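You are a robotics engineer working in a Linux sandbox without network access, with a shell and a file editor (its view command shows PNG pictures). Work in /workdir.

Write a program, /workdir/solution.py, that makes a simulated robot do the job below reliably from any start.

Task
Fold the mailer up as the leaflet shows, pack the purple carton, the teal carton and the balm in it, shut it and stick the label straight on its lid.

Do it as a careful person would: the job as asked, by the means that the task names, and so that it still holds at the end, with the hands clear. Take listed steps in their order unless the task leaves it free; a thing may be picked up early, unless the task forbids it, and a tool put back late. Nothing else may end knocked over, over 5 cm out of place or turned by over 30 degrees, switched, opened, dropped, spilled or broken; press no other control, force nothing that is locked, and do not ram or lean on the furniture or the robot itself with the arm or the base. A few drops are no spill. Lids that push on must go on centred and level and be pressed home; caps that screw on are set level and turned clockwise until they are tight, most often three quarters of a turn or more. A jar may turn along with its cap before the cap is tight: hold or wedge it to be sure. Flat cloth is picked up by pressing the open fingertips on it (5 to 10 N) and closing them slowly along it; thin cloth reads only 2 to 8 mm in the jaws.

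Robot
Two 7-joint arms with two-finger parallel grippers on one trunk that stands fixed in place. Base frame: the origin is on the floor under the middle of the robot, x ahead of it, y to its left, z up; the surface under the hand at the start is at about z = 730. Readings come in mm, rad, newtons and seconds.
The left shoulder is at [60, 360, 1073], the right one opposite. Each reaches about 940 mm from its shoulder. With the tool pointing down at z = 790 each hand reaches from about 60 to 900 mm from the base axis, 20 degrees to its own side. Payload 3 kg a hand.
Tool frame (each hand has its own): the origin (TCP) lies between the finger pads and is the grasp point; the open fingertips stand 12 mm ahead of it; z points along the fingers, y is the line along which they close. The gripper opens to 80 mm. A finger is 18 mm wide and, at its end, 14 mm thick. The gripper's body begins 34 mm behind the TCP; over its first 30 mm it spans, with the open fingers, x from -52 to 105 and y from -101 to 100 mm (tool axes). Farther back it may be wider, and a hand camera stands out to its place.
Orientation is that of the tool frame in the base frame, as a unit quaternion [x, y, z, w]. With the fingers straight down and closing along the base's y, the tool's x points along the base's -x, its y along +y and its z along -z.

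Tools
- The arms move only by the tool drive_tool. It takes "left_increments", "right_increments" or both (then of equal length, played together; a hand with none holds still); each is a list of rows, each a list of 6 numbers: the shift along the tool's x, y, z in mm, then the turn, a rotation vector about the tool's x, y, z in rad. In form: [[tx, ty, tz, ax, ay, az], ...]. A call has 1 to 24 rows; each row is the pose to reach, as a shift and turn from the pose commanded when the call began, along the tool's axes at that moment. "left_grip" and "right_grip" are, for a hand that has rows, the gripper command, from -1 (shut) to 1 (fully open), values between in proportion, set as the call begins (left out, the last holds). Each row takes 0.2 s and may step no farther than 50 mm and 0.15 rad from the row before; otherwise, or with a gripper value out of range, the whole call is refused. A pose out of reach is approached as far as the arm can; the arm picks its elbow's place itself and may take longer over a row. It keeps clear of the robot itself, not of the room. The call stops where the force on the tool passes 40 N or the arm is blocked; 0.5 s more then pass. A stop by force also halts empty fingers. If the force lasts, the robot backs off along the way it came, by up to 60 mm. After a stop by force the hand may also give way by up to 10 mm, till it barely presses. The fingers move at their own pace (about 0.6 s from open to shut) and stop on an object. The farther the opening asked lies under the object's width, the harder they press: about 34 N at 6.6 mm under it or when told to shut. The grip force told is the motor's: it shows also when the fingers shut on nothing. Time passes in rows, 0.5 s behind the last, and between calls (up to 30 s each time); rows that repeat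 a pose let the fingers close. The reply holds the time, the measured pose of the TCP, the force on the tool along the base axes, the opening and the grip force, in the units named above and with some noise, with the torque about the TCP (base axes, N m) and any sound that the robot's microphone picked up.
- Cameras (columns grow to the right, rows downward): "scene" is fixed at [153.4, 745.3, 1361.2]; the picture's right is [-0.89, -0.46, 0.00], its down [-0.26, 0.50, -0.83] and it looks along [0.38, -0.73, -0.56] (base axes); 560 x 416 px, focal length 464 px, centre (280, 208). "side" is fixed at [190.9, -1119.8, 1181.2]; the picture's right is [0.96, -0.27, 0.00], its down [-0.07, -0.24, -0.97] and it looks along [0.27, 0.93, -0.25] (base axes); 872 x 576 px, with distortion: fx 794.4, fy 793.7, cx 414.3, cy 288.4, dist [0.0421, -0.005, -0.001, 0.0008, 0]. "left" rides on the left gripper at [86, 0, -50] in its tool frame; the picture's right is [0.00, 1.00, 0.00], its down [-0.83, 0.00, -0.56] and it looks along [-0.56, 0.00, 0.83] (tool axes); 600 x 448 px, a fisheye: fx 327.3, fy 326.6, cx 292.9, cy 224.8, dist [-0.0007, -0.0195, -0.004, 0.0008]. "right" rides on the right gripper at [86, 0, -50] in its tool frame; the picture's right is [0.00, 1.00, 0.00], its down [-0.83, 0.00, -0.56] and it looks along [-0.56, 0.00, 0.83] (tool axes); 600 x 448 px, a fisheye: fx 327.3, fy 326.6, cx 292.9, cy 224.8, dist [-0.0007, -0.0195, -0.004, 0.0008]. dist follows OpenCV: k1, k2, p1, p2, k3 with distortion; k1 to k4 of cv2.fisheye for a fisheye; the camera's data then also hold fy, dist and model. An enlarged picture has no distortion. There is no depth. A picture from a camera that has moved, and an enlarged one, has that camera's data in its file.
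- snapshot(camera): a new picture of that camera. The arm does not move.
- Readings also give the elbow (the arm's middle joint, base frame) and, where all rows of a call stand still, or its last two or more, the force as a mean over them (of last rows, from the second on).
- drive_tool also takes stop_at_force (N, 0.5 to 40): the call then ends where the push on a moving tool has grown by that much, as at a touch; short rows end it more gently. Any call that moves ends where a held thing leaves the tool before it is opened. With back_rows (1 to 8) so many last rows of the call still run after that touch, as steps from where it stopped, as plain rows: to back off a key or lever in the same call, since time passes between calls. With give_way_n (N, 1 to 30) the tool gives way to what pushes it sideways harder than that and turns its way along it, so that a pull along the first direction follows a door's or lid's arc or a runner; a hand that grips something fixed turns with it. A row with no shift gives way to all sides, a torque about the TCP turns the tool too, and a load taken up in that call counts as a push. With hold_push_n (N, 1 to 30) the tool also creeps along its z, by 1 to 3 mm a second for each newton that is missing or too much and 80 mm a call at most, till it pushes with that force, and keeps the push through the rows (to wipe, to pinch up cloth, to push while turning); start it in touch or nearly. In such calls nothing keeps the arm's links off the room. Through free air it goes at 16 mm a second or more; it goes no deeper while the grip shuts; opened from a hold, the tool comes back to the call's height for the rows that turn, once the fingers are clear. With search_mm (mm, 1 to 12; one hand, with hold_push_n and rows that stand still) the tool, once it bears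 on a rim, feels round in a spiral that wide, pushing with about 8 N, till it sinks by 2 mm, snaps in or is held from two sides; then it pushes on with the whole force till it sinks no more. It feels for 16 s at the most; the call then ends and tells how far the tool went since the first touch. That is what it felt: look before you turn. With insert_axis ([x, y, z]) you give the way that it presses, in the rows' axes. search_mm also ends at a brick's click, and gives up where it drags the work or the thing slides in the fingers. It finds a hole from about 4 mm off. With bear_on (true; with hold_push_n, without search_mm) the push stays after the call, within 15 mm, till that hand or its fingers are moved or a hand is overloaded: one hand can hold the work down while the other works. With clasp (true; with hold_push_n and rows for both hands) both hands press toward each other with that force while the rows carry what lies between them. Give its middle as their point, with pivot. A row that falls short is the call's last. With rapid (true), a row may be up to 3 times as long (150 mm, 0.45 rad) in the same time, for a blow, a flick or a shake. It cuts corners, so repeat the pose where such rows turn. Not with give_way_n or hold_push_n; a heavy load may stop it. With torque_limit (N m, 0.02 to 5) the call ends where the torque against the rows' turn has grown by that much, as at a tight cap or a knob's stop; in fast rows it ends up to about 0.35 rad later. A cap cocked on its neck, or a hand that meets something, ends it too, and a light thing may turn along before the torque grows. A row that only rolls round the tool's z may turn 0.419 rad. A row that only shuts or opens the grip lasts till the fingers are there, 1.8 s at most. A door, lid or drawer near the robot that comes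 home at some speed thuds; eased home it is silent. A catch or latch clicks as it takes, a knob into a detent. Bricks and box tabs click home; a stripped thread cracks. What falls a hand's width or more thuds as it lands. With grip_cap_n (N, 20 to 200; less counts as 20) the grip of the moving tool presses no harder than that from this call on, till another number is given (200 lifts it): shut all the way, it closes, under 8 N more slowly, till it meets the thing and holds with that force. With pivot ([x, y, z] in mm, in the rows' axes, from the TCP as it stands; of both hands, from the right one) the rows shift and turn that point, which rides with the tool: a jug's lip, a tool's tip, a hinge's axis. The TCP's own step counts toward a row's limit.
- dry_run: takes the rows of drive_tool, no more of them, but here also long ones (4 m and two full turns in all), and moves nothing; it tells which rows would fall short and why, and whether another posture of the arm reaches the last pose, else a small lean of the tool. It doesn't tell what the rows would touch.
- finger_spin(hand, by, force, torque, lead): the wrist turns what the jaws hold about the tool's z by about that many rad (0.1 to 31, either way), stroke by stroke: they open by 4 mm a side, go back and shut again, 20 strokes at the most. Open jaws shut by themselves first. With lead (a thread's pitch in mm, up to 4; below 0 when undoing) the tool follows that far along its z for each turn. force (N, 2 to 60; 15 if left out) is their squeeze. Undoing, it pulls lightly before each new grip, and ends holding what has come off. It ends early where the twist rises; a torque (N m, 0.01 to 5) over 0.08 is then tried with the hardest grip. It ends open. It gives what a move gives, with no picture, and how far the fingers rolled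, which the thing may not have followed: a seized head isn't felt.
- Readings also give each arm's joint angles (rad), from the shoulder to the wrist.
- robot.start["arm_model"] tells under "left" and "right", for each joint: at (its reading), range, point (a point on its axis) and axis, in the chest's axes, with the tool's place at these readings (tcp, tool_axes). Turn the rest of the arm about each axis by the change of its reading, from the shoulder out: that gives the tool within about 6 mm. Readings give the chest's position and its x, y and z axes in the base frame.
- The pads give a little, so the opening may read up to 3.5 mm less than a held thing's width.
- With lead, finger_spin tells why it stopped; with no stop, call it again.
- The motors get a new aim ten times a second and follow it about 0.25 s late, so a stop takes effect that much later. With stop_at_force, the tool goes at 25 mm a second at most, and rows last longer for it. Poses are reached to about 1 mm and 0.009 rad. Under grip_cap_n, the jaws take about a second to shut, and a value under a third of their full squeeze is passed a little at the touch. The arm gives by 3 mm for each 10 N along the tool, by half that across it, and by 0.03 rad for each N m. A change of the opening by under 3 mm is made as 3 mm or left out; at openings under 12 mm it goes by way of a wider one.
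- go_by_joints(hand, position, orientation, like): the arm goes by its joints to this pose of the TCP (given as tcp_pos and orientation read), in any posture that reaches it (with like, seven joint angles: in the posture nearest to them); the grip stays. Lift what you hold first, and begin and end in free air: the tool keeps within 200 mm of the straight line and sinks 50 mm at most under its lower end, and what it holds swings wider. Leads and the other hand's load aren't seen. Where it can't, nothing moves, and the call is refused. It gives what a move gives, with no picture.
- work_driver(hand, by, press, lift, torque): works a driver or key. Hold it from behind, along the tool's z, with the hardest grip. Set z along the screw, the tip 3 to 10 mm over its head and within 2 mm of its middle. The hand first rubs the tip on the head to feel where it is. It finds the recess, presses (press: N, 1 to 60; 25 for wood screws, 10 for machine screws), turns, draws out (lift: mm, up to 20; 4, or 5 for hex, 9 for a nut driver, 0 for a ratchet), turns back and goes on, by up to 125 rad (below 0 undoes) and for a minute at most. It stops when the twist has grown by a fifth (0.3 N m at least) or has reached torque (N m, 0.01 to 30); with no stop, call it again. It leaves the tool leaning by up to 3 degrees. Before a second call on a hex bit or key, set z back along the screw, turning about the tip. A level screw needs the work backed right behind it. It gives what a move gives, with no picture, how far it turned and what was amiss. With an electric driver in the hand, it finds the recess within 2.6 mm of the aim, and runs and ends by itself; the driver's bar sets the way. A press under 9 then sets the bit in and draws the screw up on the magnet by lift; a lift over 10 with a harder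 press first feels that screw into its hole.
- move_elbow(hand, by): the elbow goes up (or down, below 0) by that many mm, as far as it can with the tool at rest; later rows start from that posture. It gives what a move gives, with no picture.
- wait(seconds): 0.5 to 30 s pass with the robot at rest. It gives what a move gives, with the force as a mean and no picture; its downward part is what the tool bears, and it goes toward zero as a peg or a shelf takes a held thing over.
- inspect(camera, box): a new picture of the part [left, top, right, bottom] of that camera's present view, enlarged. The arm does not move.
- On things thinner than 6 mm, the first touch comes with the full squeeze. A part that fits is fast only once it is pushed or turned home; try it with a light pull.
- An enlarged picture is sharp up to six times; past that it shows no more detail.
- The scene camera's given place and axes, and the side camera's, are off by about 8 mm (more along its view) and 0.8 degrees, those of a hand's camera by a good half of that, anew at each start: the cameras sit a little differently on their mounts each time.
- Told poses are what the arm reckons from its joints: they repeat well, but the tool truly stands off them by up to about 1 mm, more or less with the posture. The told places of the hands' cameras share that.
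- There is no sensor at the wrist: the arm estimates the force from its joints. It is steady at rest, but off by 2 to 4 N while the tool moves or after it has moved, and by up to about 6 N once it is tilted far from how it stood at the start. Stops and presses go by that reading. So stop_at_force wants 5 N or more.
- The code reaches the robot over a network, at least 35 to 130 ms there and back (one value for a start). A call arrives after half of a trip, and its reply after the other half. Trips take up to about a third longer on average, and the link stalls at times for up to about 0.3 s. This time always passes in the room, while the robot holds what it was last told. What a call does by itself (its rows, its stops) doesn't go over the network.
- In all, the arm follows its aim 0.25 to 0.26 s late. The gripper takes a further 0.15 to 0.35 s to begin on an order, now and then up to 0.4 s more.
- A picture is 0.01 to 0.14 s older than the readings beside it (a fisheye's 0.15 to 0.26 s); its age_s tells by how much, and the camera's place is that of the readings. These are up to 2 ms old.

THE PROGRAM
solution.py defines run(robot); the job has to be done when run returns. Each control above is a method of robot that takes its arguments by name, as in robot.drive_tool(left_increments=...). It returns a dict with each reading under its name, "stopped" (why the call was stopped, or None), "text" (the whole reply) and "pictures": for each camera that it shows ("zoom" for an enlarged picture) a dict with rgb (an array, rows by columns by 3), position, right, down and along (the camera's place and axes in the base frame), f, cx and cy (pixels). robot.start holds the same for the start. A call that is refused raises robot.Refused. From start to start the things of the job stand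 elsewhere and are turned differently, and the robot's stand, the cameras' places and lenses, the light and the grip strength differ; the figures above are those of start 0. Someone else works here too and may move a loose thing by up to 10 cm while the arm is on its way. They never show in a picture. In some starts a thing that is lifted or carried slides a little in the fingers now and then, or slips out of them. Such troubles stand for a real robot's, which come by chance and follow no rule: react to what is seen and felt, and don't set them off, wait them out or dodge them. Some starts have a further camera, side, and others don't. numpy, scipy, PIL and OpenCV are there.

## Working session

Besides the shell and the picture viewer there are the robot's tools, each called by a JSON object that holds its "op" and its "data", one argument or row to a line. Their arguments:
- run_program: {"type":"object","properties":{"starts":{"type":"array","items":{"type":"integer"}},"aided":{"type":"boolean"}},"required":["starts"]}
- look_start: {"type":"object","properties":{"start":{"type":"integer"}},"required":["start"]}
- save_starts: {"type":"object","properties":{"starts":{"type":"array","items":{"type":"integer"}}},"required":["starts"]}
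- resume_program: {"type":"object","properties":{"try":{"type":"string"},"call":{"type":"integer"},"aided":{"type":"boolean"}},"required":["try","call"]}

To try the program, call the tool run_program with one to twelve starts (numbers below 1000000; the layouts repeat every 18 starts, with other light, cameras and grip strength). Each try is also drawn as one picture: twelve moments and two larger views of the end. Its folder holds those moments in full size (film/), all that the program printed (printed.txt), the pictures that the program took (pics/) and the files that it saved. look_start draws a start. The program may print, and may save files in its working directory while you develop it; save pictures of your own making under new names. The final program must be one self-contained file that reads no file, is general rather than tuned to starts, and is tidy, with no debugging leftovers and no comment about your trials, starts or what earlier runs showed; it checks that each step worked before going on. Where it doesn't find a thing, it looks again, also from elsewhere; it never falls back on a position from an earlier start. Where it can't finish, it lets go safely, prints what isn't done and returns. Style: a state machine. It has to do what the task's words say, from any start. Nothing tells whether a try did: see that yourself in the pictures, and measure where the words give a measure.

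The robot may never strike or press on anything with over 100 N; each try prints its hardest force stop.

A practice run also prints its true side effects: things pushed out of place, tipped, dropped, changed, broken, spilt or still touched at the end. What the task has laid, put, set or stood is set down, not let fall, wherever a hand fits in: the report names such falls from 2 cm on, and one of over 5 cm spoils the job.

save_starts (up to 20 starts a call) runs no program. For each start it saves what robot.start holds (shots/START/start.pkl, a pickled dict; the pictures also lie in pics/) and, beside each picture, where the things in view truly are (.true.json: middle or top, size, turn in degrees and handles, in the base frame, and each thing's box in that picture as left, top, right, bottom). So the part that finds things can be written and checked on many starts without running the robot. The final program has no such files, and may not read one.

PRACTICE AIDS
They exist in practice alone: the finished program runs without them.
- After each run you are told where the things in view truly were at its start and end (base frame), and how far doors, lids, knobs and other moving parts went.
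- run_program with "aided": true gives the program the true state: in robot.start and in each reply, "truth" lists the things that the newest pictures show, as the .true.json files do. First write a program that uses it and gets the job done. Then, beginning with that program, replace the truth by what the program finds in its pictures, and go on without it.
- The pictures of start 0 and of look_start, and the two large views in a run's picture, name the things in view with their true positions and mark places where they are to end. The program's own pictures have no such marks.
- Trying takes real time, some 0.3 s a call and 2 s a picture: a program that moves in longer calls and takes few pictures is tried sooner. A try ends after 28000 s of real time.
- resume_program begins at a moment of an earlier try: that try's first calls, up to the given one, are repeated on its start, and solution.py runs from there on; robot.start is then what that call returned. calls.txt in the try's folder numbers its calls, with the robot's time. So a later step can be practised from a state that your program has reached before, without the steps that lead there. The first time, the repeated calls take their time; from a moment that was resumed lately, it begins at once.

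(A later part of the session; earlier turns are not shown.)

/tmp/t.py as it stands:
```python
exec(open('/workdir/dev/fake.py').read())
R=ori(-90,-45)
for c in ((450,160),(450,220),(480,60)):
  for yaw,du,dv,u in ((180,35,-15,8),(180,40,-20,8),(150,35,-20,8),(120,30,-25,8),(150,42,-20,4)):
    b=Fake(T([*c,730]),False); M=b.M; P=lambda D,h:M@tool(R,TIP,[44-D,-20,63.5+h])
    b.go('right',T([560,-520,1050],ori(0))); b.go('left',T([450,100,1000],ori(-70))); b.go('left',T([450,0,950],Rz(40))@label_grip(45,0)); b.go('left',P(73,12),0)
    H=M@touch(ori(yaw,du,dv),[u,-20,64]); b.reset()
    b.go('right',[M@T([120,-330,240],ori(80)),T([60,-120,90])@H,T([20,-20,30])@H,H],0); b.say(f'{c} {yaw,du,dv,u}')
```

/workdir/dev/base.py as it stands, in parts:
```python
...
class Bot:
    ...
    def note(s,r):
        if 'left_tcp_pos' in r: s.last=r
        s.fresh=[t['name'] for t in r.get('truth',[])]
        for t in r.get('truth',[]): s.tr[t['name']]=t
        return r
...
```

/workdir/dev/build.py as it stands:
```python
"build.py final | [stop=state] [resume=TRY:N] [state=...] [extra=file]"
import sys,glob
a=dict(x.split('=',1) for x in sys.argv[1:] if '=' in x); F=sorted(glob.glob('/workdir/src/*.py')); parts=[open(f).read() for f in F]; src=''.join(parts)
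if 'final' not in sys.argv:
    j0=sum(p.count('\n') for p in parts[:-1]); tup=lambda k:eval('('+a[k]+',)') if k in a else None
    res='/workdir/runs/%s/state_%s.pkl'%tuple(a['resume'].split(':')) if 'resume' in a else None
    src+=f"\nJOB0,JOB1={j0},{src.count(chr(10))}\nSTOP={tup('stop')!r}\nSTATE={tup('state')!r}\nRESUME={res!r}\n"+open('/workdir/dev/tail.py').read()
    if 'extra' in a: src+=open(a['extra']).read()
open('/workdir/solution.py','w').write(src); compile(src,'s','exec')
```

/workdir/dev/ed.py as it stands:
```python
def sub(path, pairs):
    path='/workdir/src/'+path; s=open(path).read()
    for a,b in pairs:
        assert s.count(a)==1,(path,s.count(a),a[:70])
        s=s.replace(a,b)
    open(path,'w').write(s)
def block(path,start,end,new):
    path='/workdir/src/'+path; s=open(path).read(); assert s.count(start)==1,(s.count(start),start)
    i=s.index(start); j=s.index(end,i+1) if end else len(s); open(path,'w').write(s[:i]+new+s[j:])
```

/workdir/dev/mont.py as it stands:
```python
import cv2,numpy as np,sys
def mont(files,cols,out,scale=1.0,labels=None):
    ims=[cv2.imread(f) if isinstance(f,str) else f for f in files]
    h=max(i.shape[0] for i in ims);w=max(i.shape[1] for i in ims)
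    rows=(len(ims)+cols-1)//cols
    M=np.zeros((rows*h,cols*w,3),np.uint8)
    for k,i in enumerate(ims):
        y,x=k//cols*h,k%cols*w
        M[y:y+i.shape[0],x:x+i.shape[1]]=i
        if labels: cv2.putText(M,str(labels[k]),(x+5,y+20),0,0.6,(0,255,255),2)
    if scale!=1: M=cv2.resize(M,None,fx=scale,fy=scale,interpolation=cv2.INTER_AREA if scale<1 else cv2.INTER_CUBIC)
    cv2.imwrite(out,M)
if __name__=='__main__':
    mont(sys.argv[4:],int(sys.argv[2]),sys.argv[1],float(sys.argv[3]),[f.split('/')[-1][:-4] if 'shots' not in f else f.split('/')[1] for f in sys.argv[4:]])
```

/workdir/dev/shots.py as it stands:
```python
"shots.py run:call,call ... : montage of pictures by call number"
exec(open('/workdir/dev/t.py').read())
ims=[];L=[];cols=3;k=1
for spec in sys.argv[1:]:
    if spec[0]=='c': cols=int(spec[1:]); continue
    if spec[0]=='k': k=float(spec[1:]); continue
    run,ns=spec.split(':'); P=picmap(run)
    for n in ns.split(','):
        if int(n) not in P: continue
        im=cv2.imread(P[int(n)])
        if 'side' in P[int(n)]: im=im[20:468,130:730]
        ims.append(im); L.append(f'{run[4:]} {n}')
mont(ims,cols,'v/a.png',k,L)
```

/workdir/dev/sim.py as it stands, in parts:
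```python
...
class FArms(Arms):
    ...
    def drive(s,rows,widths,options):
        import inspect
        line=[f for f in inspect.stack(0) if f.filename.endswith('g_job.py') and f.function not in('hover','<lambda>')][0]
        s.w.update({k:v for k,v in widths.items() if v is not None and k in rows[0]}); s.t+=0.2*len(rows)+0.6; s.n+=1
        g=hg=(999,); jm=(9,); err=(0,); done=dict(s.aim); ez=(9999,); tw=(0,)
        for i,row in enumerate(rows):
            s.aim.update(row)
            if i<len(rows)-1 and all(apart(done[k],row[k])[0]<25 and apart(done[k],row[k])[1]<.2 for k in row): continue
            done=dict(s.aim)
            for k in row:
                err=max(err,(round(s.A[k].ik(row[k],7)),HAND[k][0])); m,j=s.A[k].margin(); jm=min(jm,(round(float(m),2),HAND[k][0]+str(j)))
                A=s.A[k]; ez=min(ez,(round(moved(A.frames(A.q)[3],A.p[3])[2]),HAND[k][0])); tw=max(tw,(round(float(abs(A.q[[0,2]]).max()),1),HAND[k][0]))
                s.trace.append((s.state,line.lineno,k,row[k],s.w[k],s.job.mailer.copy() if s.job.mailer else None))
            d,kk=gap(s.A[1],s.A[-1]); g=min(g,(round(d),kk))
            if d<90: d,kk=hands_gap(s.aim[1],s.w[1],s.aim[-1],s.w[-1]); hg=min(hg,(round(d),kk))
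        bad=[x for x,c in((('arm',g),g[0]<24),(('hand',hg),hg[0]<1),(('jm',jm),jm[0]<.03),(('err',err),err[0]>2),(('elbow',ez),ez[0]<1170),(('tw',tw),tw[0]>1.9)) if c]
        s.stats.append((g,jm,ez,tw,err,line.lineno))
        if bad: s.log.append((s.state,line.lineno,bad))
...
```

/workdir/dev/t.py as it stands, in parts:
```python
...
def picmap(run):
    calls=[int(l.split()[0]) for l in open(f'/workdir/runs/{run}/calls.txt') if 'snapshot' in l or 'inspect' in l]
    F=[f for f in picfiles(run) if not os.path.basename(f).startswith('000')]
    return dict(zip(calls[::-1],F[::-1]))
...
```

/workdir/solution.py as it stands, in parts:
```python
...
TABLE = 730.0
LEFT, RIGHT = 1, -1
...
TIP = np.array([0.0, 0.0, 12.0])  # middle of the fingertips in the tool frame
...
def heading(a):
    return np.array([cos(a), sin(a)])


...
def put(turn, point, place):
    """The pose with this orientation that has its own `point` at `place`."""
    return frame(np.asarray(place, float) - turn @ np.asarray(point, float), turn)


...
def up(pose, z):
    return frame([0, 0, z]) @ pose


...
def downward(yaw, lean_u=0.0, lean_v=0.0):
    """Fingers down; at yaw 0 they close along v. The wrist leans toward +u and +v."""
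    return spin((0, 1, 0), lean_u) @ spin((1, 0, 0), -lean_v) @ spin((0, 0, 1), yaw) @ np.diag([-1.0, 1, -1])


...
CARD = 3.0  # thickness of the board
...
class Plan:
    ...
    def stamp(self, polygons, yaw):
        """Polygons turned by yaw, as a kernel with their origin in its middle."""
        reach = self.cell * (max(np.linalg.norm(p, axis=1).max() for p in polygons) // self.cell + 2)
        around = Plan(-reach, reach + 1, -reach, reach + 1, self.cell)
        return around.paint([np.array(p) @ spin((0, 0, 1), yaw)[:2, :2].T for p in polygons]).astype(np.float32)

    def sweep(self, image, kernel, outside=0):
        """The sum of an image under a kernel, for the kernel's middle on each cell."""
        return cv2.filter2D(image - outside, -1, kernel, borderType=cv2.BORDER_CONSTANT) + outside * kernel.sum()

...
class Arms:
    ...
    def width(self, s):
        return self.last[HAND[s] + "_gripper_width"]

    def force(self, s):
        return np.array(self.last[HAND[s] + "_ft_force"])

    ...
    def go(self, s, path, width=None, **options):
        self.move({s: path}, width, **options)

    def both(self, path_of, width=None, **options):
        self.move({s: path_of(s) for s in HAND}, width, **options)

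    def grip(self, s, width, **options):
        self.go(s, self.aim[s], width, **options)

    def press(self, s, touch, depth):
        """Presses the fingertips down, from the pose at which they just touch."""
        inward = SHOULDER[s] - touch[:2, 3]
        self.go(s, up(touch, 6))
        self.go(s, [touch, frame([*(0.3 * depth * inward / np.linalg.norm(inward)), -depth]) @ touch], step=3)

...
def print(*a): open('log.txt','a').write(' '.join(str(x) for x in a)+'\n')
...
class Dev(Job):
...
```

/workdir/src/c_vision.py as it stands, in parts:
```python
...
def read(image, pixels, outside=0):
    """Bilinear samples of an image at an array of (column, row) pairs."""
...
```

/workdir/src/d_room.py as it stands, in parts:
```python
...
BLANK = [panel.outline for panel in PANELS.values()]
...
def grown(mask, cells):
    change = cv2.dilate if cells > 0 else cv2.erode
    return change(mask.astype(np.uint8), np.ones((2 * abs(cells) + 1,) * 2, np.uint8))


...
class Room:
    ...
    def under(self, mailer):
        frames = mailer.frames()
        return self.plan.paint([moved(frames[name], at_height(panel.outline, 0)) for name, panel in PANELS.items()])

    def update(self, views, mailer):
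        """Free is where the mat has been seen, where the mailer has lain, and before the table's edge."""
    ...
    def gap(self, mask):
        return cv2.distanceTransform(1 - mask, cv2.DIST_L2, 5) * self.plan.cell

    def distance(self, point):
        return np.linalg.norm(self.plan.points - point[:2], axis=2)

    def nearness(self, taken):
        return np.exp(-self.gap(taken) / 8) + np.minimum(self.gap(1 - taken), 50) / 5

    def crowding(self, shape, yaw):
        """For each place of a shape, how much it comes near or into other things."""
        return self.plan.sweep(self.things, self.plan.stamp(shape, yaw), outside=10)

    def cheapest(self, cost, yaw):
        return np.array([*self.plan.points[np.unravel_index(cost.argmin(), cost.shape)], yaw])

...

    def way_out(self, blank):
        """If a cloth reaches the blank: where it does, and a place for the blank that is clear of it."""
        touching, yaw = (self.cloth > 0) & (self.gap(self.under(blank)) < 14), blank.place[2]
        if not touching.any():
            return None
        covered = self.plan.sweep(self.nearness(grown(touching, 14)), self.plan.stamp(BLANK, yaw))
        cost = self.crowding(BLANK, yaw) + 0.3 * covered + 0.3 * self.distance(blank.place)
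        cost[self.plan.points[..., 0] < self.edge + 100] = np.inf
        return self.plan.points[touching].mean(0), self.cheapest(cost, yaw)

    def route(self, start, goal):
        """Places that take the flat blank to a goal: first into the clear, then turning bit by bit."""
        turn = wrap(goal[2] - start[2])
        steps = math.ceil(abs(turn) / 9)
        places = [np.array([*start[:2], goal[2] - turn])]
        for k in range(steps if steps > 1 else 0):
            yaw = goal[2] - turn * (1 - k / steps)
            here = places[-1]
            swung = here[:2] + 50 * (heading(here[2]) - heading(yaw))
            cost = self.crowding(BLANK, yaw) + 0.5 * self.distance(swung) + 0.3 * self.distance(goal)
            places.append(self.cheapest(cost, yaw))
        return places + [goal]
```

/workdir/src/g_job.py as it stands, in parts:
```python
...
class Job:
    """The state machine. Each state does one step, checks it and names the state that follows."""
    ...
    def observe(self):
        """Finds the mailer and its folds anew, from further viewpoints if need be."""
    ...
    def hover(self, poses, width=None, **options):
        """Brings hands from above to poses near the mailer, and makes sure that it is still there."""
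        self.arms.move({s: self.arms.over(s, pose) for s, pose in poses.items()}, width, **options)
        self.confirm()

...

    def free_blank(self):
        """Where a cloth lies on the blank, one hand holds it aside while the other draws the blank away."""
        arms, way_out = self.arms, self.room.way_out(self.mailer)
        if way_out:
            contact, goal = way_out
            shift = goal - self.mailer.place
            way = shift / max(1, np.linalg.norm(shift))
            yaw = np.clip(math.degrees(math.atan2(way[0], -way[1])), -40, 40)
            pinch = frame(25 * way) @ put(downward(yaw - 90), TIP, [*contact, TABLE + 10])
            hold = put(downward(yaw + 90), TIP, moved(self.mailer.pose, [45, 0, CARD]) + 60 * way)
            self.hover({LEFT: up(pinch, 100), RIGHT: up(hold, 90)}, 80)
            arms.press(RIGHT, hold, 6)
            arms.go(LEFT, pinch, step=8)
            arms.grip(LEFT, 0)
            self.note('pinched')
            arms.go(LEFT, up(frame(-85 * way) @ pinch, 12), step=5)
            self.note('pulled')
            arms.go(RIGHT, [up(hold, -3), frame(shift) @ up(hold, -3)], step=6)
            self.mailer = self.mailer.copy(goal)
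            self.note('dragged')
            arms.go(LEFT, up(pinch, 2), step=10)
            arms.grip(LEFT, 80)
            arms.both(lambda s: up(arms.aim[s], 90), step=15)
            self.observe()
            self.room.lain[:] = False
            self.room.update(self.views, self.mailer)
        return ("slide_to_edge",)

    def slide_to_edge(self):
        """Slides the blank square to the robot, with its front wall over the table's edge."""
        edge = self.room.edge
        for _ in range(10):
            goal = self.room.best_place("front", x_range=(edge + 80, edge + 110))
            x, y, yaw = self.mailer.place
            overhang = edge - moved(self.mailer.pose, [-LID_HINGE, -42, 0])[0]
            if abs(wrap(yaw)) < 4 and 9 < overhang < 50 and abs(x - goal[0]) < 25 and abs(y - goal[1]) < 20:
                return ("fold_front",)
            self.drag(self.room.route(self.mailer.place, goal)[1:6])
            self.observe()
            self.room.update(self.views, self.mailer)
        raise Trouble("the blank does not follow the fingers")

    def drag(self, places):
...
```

{"op": "run_program", "data": {
  "starts": [4,11],
  "aided": true
}}

```text
start 4: the program ran to its end; ended at 57 s after 57 calls; force stops 2, the hardest at 40 N; side effects: none; picture: runs/086_start4/film.png
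truly, at the start (base frame, mm): mailer middle [452.0, 220.0, 732.0], turned 18.0 degrees; purple carton middle [682.0, -126.0, 749.0], turned -138.0 degrees; mailer inside top [450.0, 223.0, 733.0], turned 18.0 degrees; teal carton middle [646.0, -82.0, 749.0], turned -140.0 degrees; balm middle [610.0, -39.0, 747.0], turned -143.0 degrees; label middle [395.0, -142.0, 805.0], turned -112.0 degrees; label feeder middle [430.0, -157.0, 767.0], turned -112.0 degrees; swatch stick middle [524.0, -318.0, 748.0], turned 89.0 degrees; swatch stick middle [558.0, -318.0, 748.0], turned 90.0 degrees; swatch stick middle [592.0, -318.0, 748.0], turned 91.0 degrees; mailer back wall middle [423.0, 308.0, 732.0], turned to 0.7 degrees (shut 90.0, open 0.0); goods board middle [646.0, -82.0, 733.0], turned -140.0 degrees; swatch stick middle [629.0, -318.0, 748.0], turned 89.0 degrees; mailer right outer wall middle [575.0, 259.0, 732.0], turned to -0.3 degrees (shut 90.0, open 0.0); mailer front wall middle [480.0, 131.0, 732.0], turned to -0.0 degrees (shut 90.0, open 0.0); stick rest middle [610.0, -320.0, 737.0], turned -90.0 degrees
truly, at the end (base frame, mm): mailer middle [448.0, 191.0, 732.0], turned 17.0 degrees; purple carton middle [682.0, -126.0, 749.0], turned -138.0 degrees; mailer inside top [447.0, 195.0, 733.0], turned 17.0 degrees; teal carton middle [646.0, -82.0, 749.0], turned -140.0 degrees; balm middle [610.0, -39.0, 747.0], turned -143.0 degrees; label middle [395.0, -142.0, 805.0], turned -112.0 degrees; label feeder middle [430.0, -157.0, 767.0], turned -112.0 degrees; mailer lid middle [394.0, 368.0, 734.0], turned to 0.7 degrees (shut 90.0, open 0.0); mailer right lid wing middle [500.0, 401.0, 734.0], turned to 1.3 degrees (shut 90.0, open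 0.0); mailer back wall middle [421.0, 281.0, 732.0], turned to 0.5 degrees (shut 90.0, open 0.0); mailer right back ear middle [538.0, 315.0, 732.0], turned to 0.0 degrees (shut 90.0, open 0.0); mailer tuck flap middle [369.0, 452.0, 736.0], turned to 0.7 degrees (shut 90.0, open 0.0); mailer left front ear middle [358.0, 68.0, 732.0], turned to 0.0 degrees (shut 90.0, open 0.0); mailer left lid wing middle [288.0, 336.0, 734.0], turned to -0.0 degrees (shut 90.0, open 0.0); mailer front wall middle [475.0, 103.0, 732.0], turned to 0.0 degrees (shut 90.0, open 0.0); mailer right outer wall middle [572.0, 229.0, 732.0], turned to 0.0 degrees (shut 90.0, open 0.0)
truly, parts that move: mailer back wall turns from 90 (shut) to 0 (open) degrees: 0.7 at the start, 0.5 to 1.3 on the way, 0.5 at the end; mailer right outer wall turns from 90 (shut) to 0 (open) degrees: -0.3 at the start, -0.3 to 0 on the way, 0 at the end; mailer front wall turns from 90 (shut) to 0 (open) degrees: -0 at the start, -0 to 0.1 on the way, 0 at the end; mailer left back ear turns from 90 (shut) to 0 (open) degrees: 0 at the start, 0 to 0 on the way, 0 at the end; mailer lid turns from 90 (shut) to 0 (open) degrees: 1.2 at the start, 0.5 to 1.2 on the way, 0.7 at the end; mailer left outer wall turns from 90 (shut) to 0 (open) degrees: 0.2 at the start, 0 to 0.2 on the way, 0 at the end; mailer left lid wing turns from 90 (shut) to 0 (open) degrees: -0 at the start, -0 to -0 on the way, -0 at the end; mailer left wall top turns from 90 (shut) to 0 (open) degrees: -0 at the start, -0 to -0 on the way, 0 at the end

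start 11: the program ran to its end; ended at 166 s after 153 calls; force stops 4, the hardest at 40 N; side effects: mani towel was pushed out of place; picture: runs/086_start11/film.png
truly, at the start (base frame, mm): mailer middle [455.0, 212.0, 732.0], turned -98.0 degrees; purple carton middle [692.0, -166.0, 749.0], turned -89.0 degrees; mailer inside top [459.0, 212.0, 733.0], turned -98.0 degrees; teal carton middle [635.0, -164.0, 749.0], turned -91.0 degrees; balm middle [579.0, -163.0, 747.0], turned -94.0 degrees; label middle [354.0, -224.0, 805.0], turned -71.0 degrees; label feeder middle [389.0, -211.0, 767.0], turned -71.0 degrees; swatch stick middle [524.0, -368.0, 748.0], turned 89.0 degrees; swatch stick middle [558.0, -368.0, 748.0], turned 90.0 degrees; swatch stick middle [592.0, -368.0, 748.0], turned 91.0 degrees; goods board middle [635.0, -164.0, 733.0], turned -91.0 degrees; swatch stick middle [629.0, -368.0, 748.0], turned 89.0 degrees; stick rest middle [610.0, -370.0, 737.0], turned -90.0 degrees; swatch stick middle [663.0, -368.0, 748.0], turned 90.0 degrees; mailer back wall middle [547.0, 200.0, 732.0], turned to -0.2 degrees (shut 90.0, open 0.0); swatch stick middle [697.0, -368.0, 748.0], turned 91.0 degrees
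truly, at the end (base frame, mm): mailer middle [446.0, 298.0, 732.0], turned -109.0 degrees; purple carton middle [692.0, -166.0, 749.0], turned -89.0 degrees; mailer inside top [449.0, 296.0, 733.0], turned -109.0 degrees; teal carton middle [635.0, -164.0, 749.0], turned -91.0 degrees; balm middle [579.0, -163.0, 747.0], turned -94.0 degrees; label middle [354.0, -224.0, 805.0], turned -71.0 degrees; label feeder middle [389.0, -211.0, 767.0], turned -71.0 degrees; mailer left outer wall middle [488.0, 421.0, 732.0], turned to 0.1 degrees (shut 90.0, open 0.0); mailer front wall middle [358.0, 328.0, 732.0], turned to 0.4 degrees (shut 90.0, open 0.0); mailer left front ear middle [399.0, 443.0, 732.0], turned to 0.1 degrees (shut 90.0, open 0.0); mailer left wall top middle [499.0, 453.0, 733.0], turned to 22.0 degrees (shut 90.0, open 0.0); mailer left inner wall middle [509.0, 483.0, 747.0], turned to 3.2 degrees (shut 90.0, open 0.0); mailer back wall middle [534.0, 267.0, 732.0], turned to -0.0 degrees (shut 90.0, open 0.0); mailer left back ear middle [572.0, 384.0, 732.0], turned to 0.1 degrees (shut 90.0, open 0.0); mailer right outer wall middle [403.0, 175.0, 732.0], turned to 0.0 degrees (shut 90.0, open 0.0); goods board middle [635.0, -164.0, 733.0], turned -91.0 degrees
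truly, parts that move: mailer back wall turns from 90 (shut) to 0 (open) degrees: -0.2 at the start, -0.3 to 0.1 on the way, -0 at the end; mailer front wall turns from 90 (shut) to 0 (open) degrees: 0 at the start, 0 to 0.5 on the way, 0.4 at the end; mailer left front ear turns from 90 (shut) to 0 (open) degrees: -0 at the start, -0 to 0.1 on the way, 0.1 at the end; mailer left outer wall turns from 90 (shut) to 0 (open) degrees: 1.4 at the start, -0 to 4 on the way, 0.1 at the end; mailer right inner wall turns from 90 (shut) to 0 (open) degrees: 0.1 at the start, 0 to 0.1 on the way, 0 at the end; mailer left wall top turns from 90 (shut) to 0 (open) degrees: 1.5 at the start, -1.2 to 49.9 on the way, 22 at the end; mailer left inner wall turns from 90 (shut) to 0 (open) degrees: 1.3 at the start, -1.7 to 16.5 on the way, 3.2 at the end; mailer right wall top turns from 90 (shut) to 0 (open) degrees: 0.1 at the start, 0 to 0.2 on the way, -0 at the end
```

```bash
cd /workdir && cat runs/086_start4/log.txt runs/086_start11/log.txt; cat runs/086_start11/moves.txt | cut -c1-150 | tail -22
```

```text
[0 0s/0] survey
   edge 247.4 label [395.6 -142.2 -22.2] blank [451.9 217.7 107.9] [452.0, 220.0, 732.0] 108.0 [-1.5 -0.1 2.7 0.3 0.3 0.3] [2.5 0.6 -2.4 0.1 0.4 0.5]
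[16 13s/17] free_blank
   towel  19 [511.0, 536.0, 754.0] [452.0, 220.0, 732.0] [0.7 -0.7 0.9] [-0.4 -1.7 1.2] 80.0
   way [451.9 217.7 107.9] (array([499.6, 483.7]), array([430.0, 105.0, 107.9]))
   towel pinched 30 [514.0, 532.0, 752.0] [450.0, 219.0, 731.0] [0.6 -1.4 4.5] [-1.1 -1.6 12.0] 7.6
   ! 31 free_blank 210 stopped in row 5 (right hand): the force on the tool passed its limit at 40 N (the readings are from after the stop); the commanded pose is now the measured one
   ! 34 free_blank 210 stopped in row 7 (right hand): the force on the tool passed its limit at 40 N (the readings are from after the stop); the commanded pose is now the measured one
   towel pulled 40 [518.0, 574.0, 750.0] [457.0, 241.0, 731.0] [-0.5 -4.5 0.9] [1.1 -1.7 11.3] 6.8
   towel dragged 44 [520.0, 571.0, 750.0] [457.0, 188.0, 732.0] [-0.1 -4.8 0.9] [-0.9 2.8 7.9] 6.8
   see 52 [447.5 189.5 107.1] s0.97 d0.3 err[-0.5 -1.5 0.1]
   towel  55 [520.0, 571.0, 750.0] [448.0, 191.0, 732.0] [1.1 -0.3 0.6] [-0.2 -0.1 0.4] 79.6
   way (array([450.4, 489.2]), array([435.0, 90.0, 107.1]))
   towel [] [[520.0, 571.0, 750.0]]
END [57 56s/213]
[0 0s/0] survey
   edge 245.8 label [354.2 -219.8 18.8] blank [454.0 212.9 -7.5] [455.0, 212.0, 732.0] -8.0 [-1.0 1.2 5.9 -0.1 0.6 0.5] [3.3 -1.3 -5.0 0.6 -0.2 -0.4]
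[16 14s/18] free_blank
   towel  19 [509.0, 485.0, 753.0] [455.0, 212.0, 732.0] [-0.8 0.0 2.2] [-0.9 0.4 -0.4] 79.9
   way [454.0 212.9 -7.5] (array([508.9, 439.1]), array([390.0, 125.0, -7.5]))
   towel pinched 30 [516.0, 479.0, 750.0] [456.0, 212.0, 731.0] [-2.9 2.7 16.4] [0.7 -1.5 9.2] 7.6
   ! 31 free_blank 210 stopped in row 3 (right hand): the force on the tool passed its limit at 40 N (the readings are from after the stop); the commanded pose is now the measured one
   ! 34 free_blank 210 stopped in row 3 (right hand): the force on the tool passed its limit at 40 N (the readings are from after the stop); the commanded pose is now the measured one
   ! 37 free_blank 210 stopped in row 10 (right hand): the force on the tool passed its limit at 40 N (the readings are from after the stop); the commanded pose is now the measured on
   shot 39
free_blank: the arm was stopped: stopped in row 10 (right hand): the force on the tool passed its limit at 40 N (the readings are from after the stop); the commanded pose is now the measured one
   see 48 [456.1 238.4 -11.8] s0.92 d0.3 err[-1.9 0.4 0.2]
[48 50s/165] free_blank
   towel  51 [537.0, 511.0, 750.0] [458.0, 238.0, 732.0] [-2.2 0.5 0.7] [-0.4 1.4 0.5] 79.9
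   way [456.1 238.4 -11.8] (array([506.4, 452.7]), array([400.0, 120.0, -11.8]))
   towel pinched 62 [540.0, 509.0, 750.0] [458.0, 238.0, 731.0] [-1.7 0.2 5.8] [1.9 -0.3 7.8] 3.6
   ! 63 free_blank 210 stopped in row 9 (right hand): the force on the tool passed its limit at 40 N (the readings are from after the stop); the commanded pose is now the measured one
   towel pulled 69 [565.0, 553.0, 750.0] [464.0, 292.0, 732.0] [-3.5 -7.1 -0.5] [0.6 3.6 9.2] 3.6
   towel dragged 73 [566.0, 556.0, 750.0] [450.0, 303.0, 734.0] [-2.2 -1.4 0.5] [1.7 3.8 5.5] 3.6
   see 80 [455.9 169.0 29.4] s0.11 d1.2 err[9.9 -129.0 48.4] lt=0/22
   see 84 [455.4 166.6 30.0] s0.14 d1.2 err[9.4 -131.4 49.0]
   see 88 [458.0 163.1 31.2] s0.17 d1.0 err[12.0 -134.9 50.2] lt=0/22
   shot 90
free_blank: the mailer is not found
   see 96 [458.5 162.0 31.7] s0.13 d1.9 err[12.5 -136.0 50.7] lt=0/22
   see 101 [456.2 166.6 30.2] s0.14 d1.1 err[10.2 -131.4 49.2]
   see 106 [458.7 163.9 31.2] s0.16 d1.0 err[12.7 -134.1 50.2] lt=0/22
free_blank: the mailer is not found
   see 111 [458.3 163.0 31.4] s0.13 d1.3 err[12.3 -135.0 50.4] lt=0/22
   see 116 [458.3 162.9 31.4] s0.14 d0.9 err[12.3 -135.1 50.4]
   see 122 [458.3 163.3 31.4] s0.17 d1.0 err[12.3 -134.7 50.4] lt=0/22
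free_blank: the mailer is not found
   see 128 [457.9 163.9 31.2] s0.14 d1.1 err[11.9 -134.1 50.2] lt=0/22
   see 133 [458.2 162.7 31.4] s0.14 d1.0 err[12.2 -135.3 50.4]
   see 137 [458.4 162.8 31.4] s0.16 d1.1 err[12.4 -135.2 50.4] lt=0/22
free_blank: the mailer is not found
   see 141 [432.6 187.0 23.5] s0.09 d1.4 err[-13.4 -111.0 42.5] lt=0/22
   see 147 [458.1 163.3 31.3] s0.14 d1.0 err[12.1 -134.7 50.3]
   see 151 [458.0 162.9 31.4] s0.17 d1.1 err[12.0 -135.1 50.4] lt=0/22
free_blank: the mailer is not found
Not done: free blank, and the steps after it.
   towel [] [[566.0, 556.0, 750.0]]
END [153 164s/438]
114 124 pictures 75 
117 129 withdraw 97  L[1 236 240] F[-2 1 2] w79.9 R[99 -233 239] F[1 -1 1] w79.9
118 130 withdraw 100  L[2 237 240] F[-2 0 0] w79.9 q[-0.19, -0.36, 0.22, 2.69, 0.11, 0.8, -1.98]
119 131 withdraw 100  R[99 -232 240] F[0 1 0] w79.9 q[0.12, -0.17, 0.42, 2.5, 0.09, 0.8, -1.45]
120 132 pictures 75 
123 135 withdraw 97  L[10 198 260] F[-2 0 1] w79.9 R[92 -193 260] F[-1 0 0] w79.9
124 136 withdraw 100  L[10 199 260] F[-1 -2 1] w79.9 q[0.17, -0.38, -0.05, 2.66, -0.02, 0.85, -1.25]
125 138 withdraw 100  R[91 -194 260] F[0 0 1] w79.9 q[0.81, -0.13, -0.2, 2.41, -0.04, 0.85, -0.76]
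126 139 pictures 75 
129 142 withdraw 97  L[16 169 330] F[-1 0 1] w79.9 R[85 -164 330] F[1 -1 0] w79.9
130 143 withdraw 100  L[16 169 330] F[-1 -1 0] w79.9 q[0.2, -0.46, 0.0, 2.54, -0.0, 1.06, -0.5]
131 144 pictures 75 
134 148 withdraw 97  L[1 237 240] F[-2 1 1] w79.9 R[99 -232 240] F[-1 0 0] w79.9
135 150 pictures 75 
138 152 withdraw 97  L[10 197 260] F[0 0 1] w79.9 R[91 -194 259] F[1 0 -2] w79.9
139 154 pictures 75 
142 156 withdraw 97  L[16 169 330] F[-2 -1 2] w79.9 R[85 -164 331] F[-1 0 0] w79.9
143 157 withdraw 100  L[16 169 330] F[-2 -1 2] w79.9 q[0.2, -0.46, -0.01, 2.54, 0.0, 1.06, -0.5]
144 158 withdraw 100  R[85 -164 330] F[0 1 0] w79.9 q[0.84, -0.16, -0.17, 2.25, -0.03, 1.05, -0.01]
145 159 pictures 75 
148 163 withdraw 97  L[2 237 240] F[-1 -1 1] w79.9 R[99 -233 239] F[1 1 2] w79.9
149 164 pictures 75 
```

```bash
cd /workdir && python dev/shots.py 086_start4:28,29,38,39,42,43,53,54 086_start11:28,29,38,49,50,67,68,72 c4 k.8; sed -n 5,22p runs/086_start4/moves.txt | cut -c1-140
```

```text
9 9 survey 183  L[148 -36 168] F[-3 -1 2] w80.0 R[-137 57 168] F[-1 1 1] w80.0
10 10 pictures 75 
13 12 survey 183  L[183 -121 278] F[-1 0 1] w80.0 R[-216 9 278] F[-2 1 1] w80.0
14 13 pictures 75 
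20 19 free_blank 205  L[216 -116 110] F[-1 1 1] w80.0 R[-7 29 93] F[0 1 1] w80.0
21 20 pictures 75 
24 21 free_blank 206  R[-7 29 9] F[0 0 1] w80.0
25 23 free_blank 206  R[-8 29 3] F[-1 0 11] w80.0
26 26 free_blank 207  L[216 -116 12] F[-1 0 7] w80.0
27 32 free_blank 208  L[216 -116 12] F[-2 0 5] w7.6
31 33 free_blank 210  L[230 -123 13] F[-1 0 1] w7.0 stopped in row 5 (right hand): the force on the tool passed its limit at 40 N (the readi
32 34 free_blank 210  R[-8 29 3] F[-2 2 12] w80.0
33 35 free_blank 210  L[237 -126 13] F[-6 2 2] w7.0
34 37 free_blank 210  L[258 -139 17] F[0 0 1] w6.8 stopped in row 7 (right hand): the force on the tool passed its limit at 40 N (the readin
35 38 free_blank 210  R[-7 28 3] F[-2 -1 11] w80.0
36 39 free_blank 210  L[266 -143 17] F[-3 1 1] w6.8
37 41 free_blank 210  L[290 -156 21] F[-4 2 1] w6.8
41 46 free_blank 212  R[-107 83 3] F[3 0 8] w80.0
```

View /workdir/v/a.png

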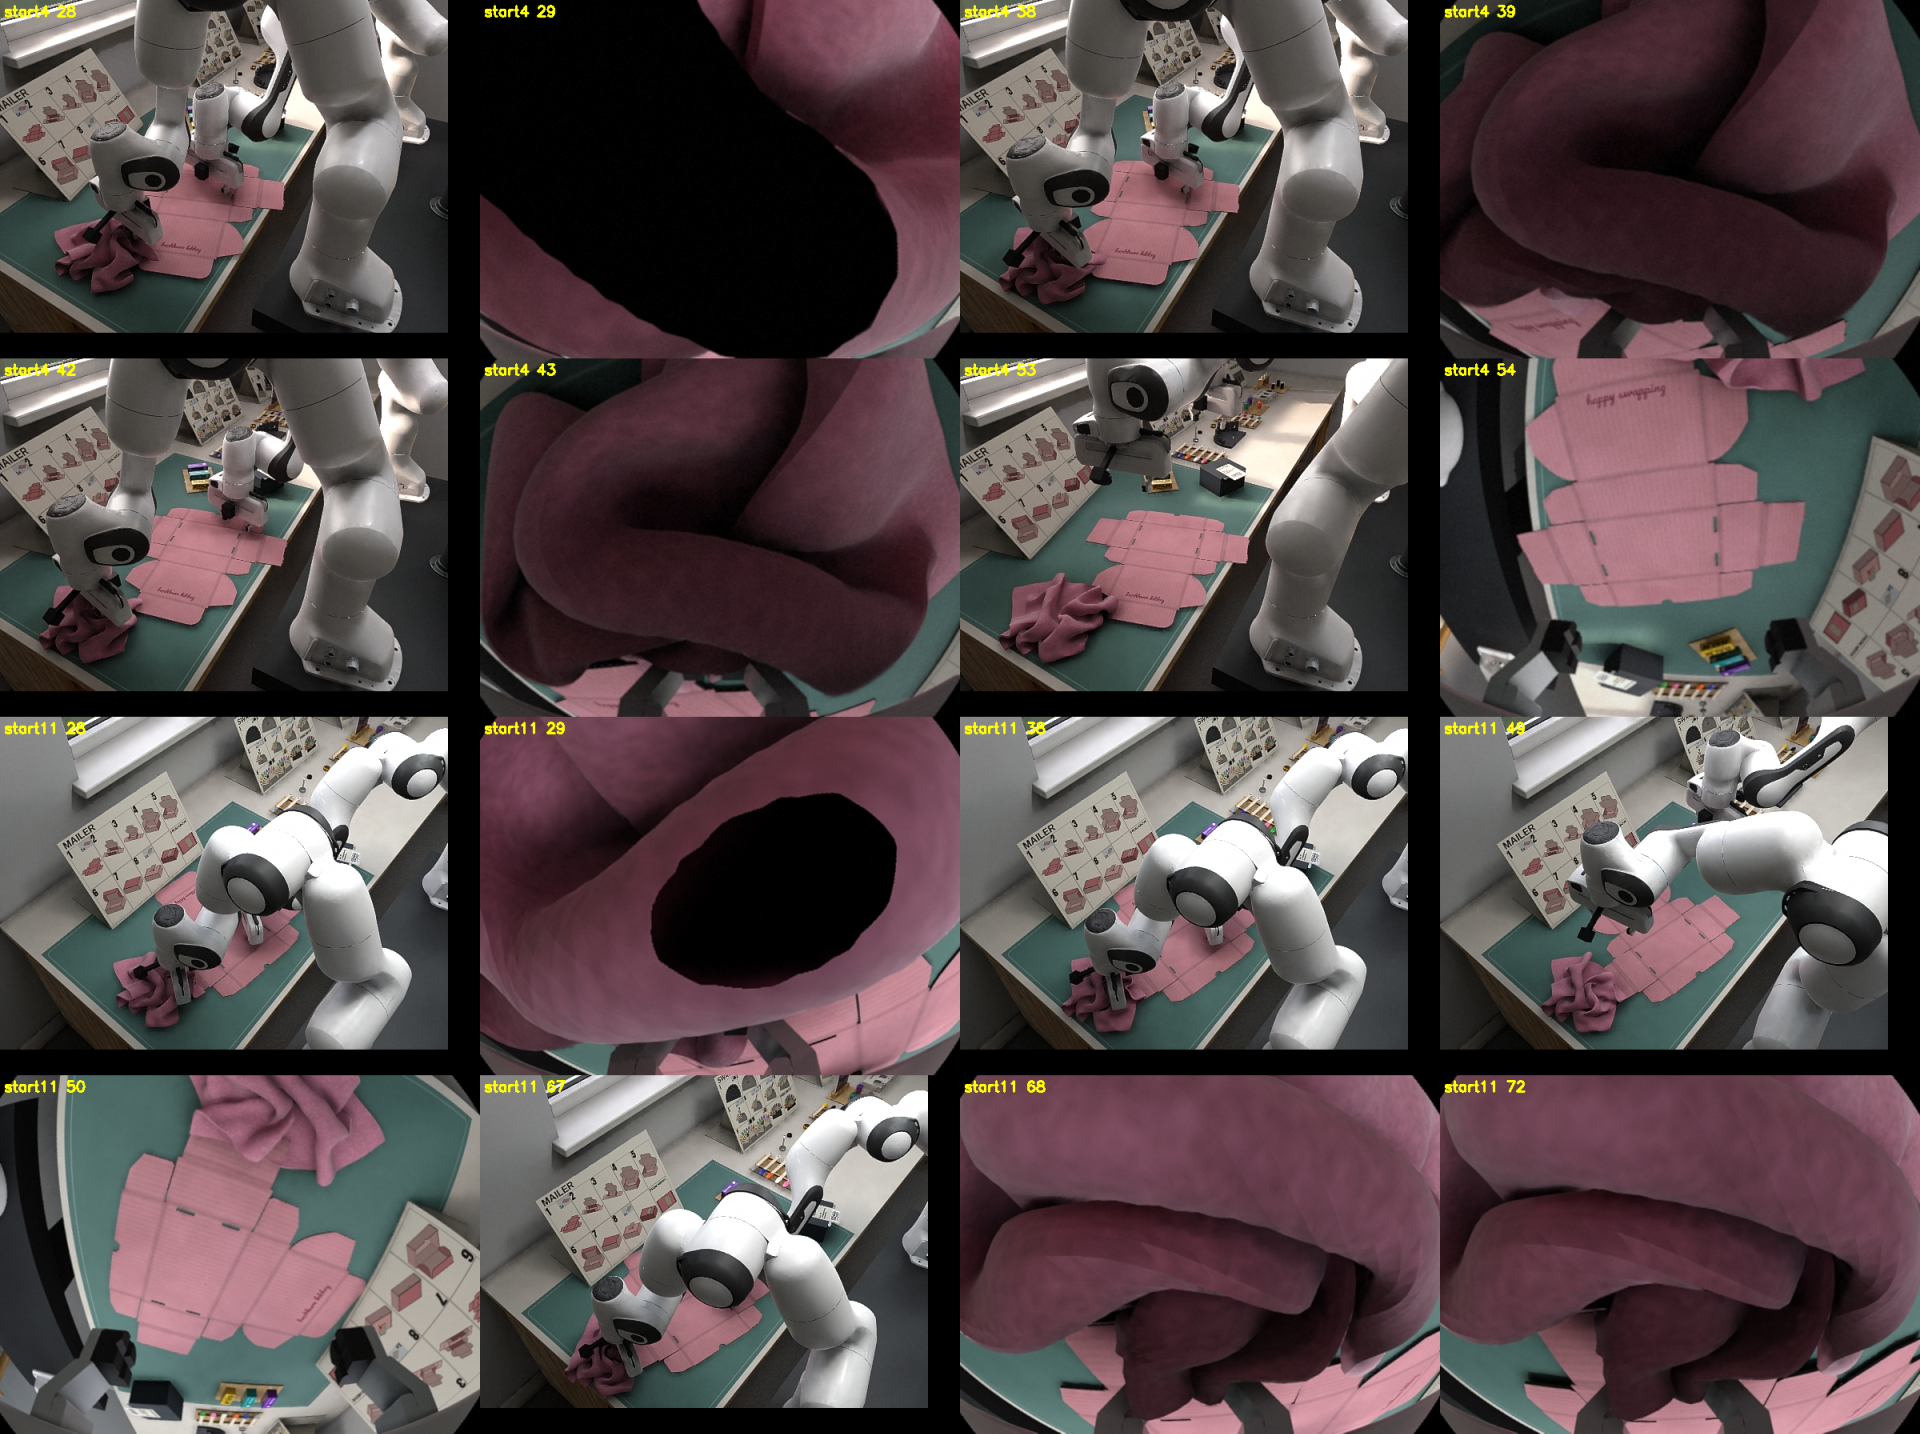

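```bash
cd /workdir && cat > /tmp/z.py <<'EOF'
exec(open('/workdir/dev/t.py').read())
ims=[];L=[]
for run,n,box in (('086_start4',17,(40,200,300,390)),('086_start4',42,(40,200,300,390)),('086_start4',53,(40,200,300,390)),('086_start4',11,(300,0,600,220)),('086_start11',11,(260,0,600,250)),('086_start11',78,(200,0,560,263))):
    im=cv2.imread(picmap(run)[n] if n in picmap(run) else picmap(run)[n+1])[box[1]:box[3],box[0]:box[2]]
    ims.append(cv2.resize(im,(640,470),interpolation=cv2.INTER_CUBIC));L.append(f'{run} {n}')
mont(ims,3,'v/a.png',1,L)
EOF
python /tmp/z.py
```

```text
(no output)
```

View /workdir/v/a.png

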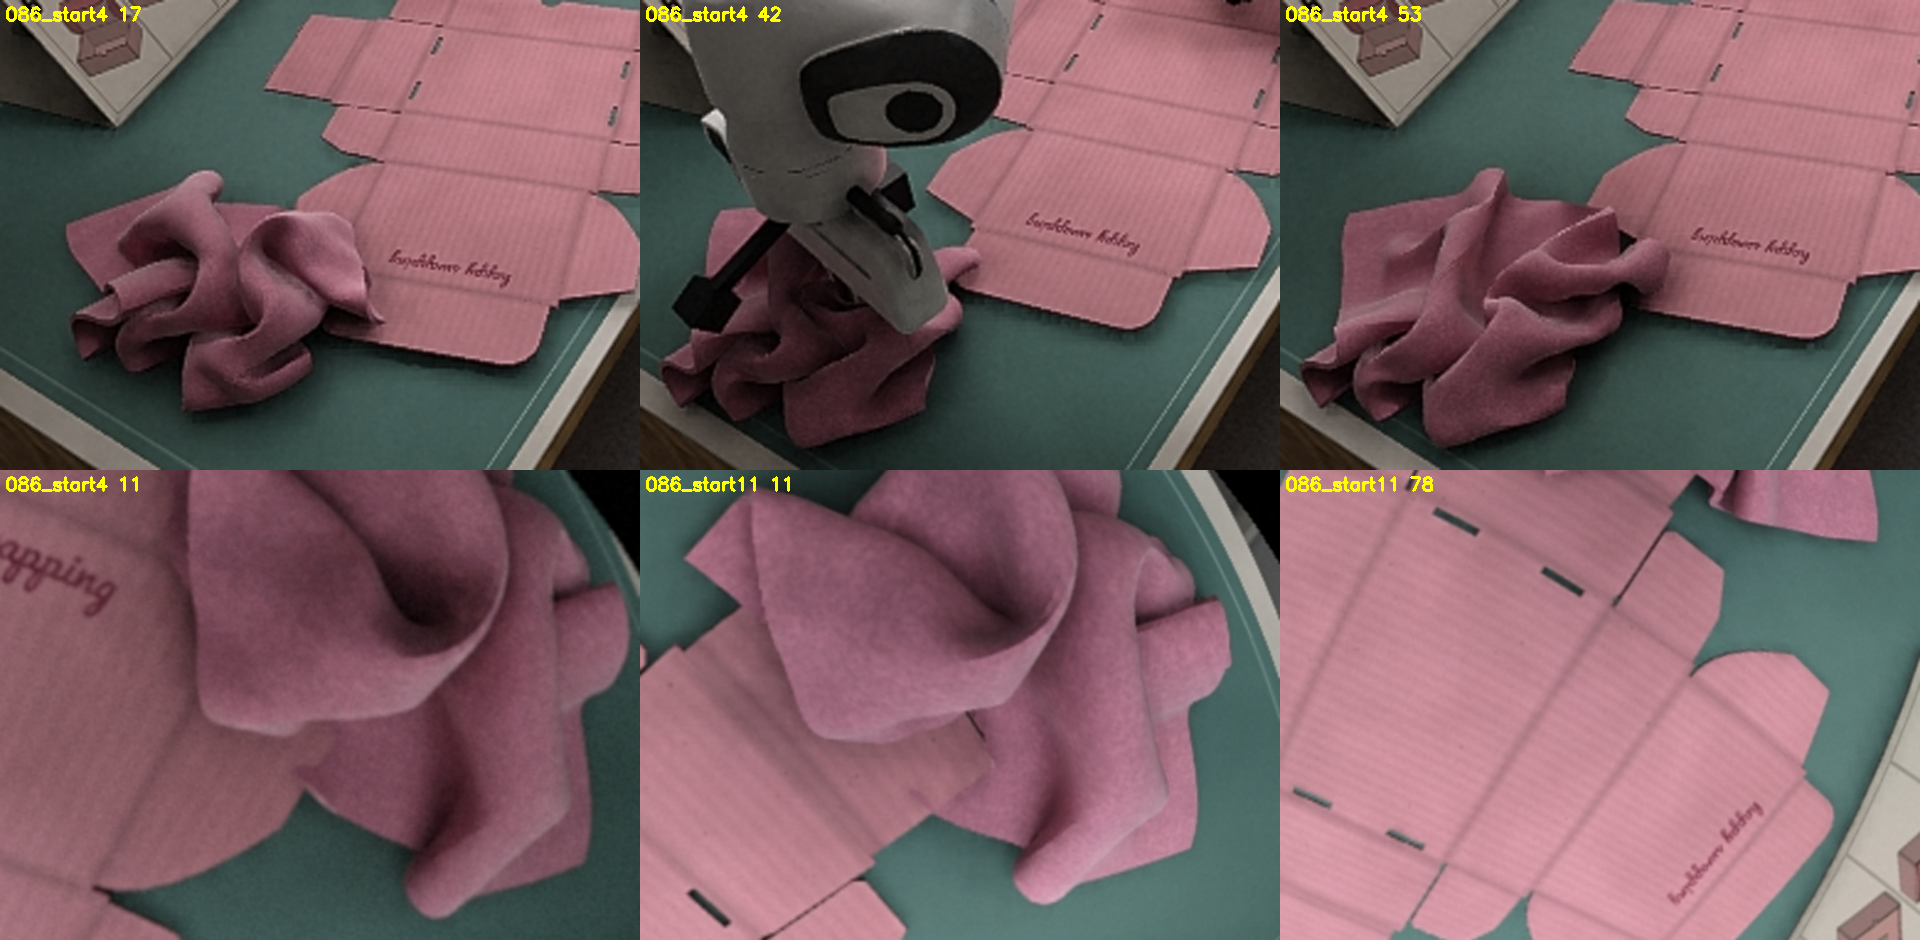

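```bash
cd /workdir && cat > /tmp/p.py <<'EOF'
exec(open('dev/ed.py').read())
block('g_job.py','    def free_blank(self):','    def slide_to_edge(self):','''    def free_blank(self):
        """Slides the blank away from a cloth that touches it."""
        if self.room.snag(self.mailer).any():
            self.drag([self.room.way_out(self.mailer)])
            self.look_for_cloth()
        return ("pull_off_cloth",)

    def look_for_cloth(self):
        self.observe()
        self.room.lain[:] = False
        self.room.update(self.views, self.mailer)

    def pull_off_cloth(self):
        """If the cloth has come along, one hand holds the blank while the other draws the cloth back to its heap."""
        arms, points, snag = self.arms, self.room.plan.points, self.room.snag(self.mailer)
        if snag.any():
            contact = points[snag].mean(0)
            bearing = math.degrees(math.atan2(*(points[self.room.cloth > 0].mean(0) - contact)[::-1]))
            yaw = np.clip(bearing - 90, -40, 40)

            def hand(s, outward, z):
                return put(downward(yaw - 90 * s), TIP, [*contact + outward * heading(bearing), TABLE + z])

            hold = hand(RIGHT, -210, CARD)
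            self.hover({LEFT: hand(LEFT, 12, 90), RIGHT: up(hold, 90)}, 80)
            arms.go(LEFT, hand(LEFT, 12, 4), step=8)
            arms.grip(LEFT, 0)
            arms.go(LEFT, hand(LEFT, 12, 12))
            arms.press(RIGHT, hold, 10)
            self.note('pinched')
            for d in range(42, 133, 30):
                arms.go(LEFT, hand(LEFT, d, 12), step=1.5)
                self.note('pulled')
            arms.grip(LEFT, 80)
            arms.both(lambda s: up(arms.aim[s], 90), step=15)
            self.look_for_cloth()
        return ("slide_to_edge",)

''')
block('d_room.py','    def way_out(self, blank):','    def route(','''    def snag(self, blank):
        """The cells in which a cloth touches the blank."""
        return (self.cloth > 0) & (self.gap(self.under(blank)) < 14)

    def way_out(self, blank):
        """A place for the blank that is clear of the cloth."""
        yaw = blank.place[2]
        covered = self.plan.sweep(self.nearness(grown(self.snag(blank), 14)), self.plan.stamp(BLANK, yaw))
        cost = self.crowding(BLANK, yaw) + 0.3 * covered + 0.3 * self.distance(blank.place)
        cost[self.plan.points[..., 0] < self.edge + 100] = np.inf
        return self.cheapest(cost, yaw)

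''')
EOF
python /tmp/p.py; cat > /tmp/e.py <<'EOF'
def towel(s,tag=''):
    s.robot.snapshot(camera='scene'); s.robot.snapshot(camera='right'); t=s.robot.tr['mailer']; print('   towel',tag,s.robot.n,s.robot.tr.get('pink towel',{}).get('centre'),t['centre'],t['yaw'],s.arms.force(1),s.arms.force(-1),s.arms.width(1))
Dev.note=towel
def lc(s):
    Job.look_for_cloth(s); g=s.room.snag(s.mailer); towel(s,'look %d %s'%(g.sum(),s.room.plan.points[g].mean(0) if g.any() else ''))
Dev.look_for_cloth=lc
TRIES=1
EOF
python dev/build.py stop="'slide_to_edge'" extra=/tmp/e.py && grep -c "self.note" solution.py
```

```text
2
```

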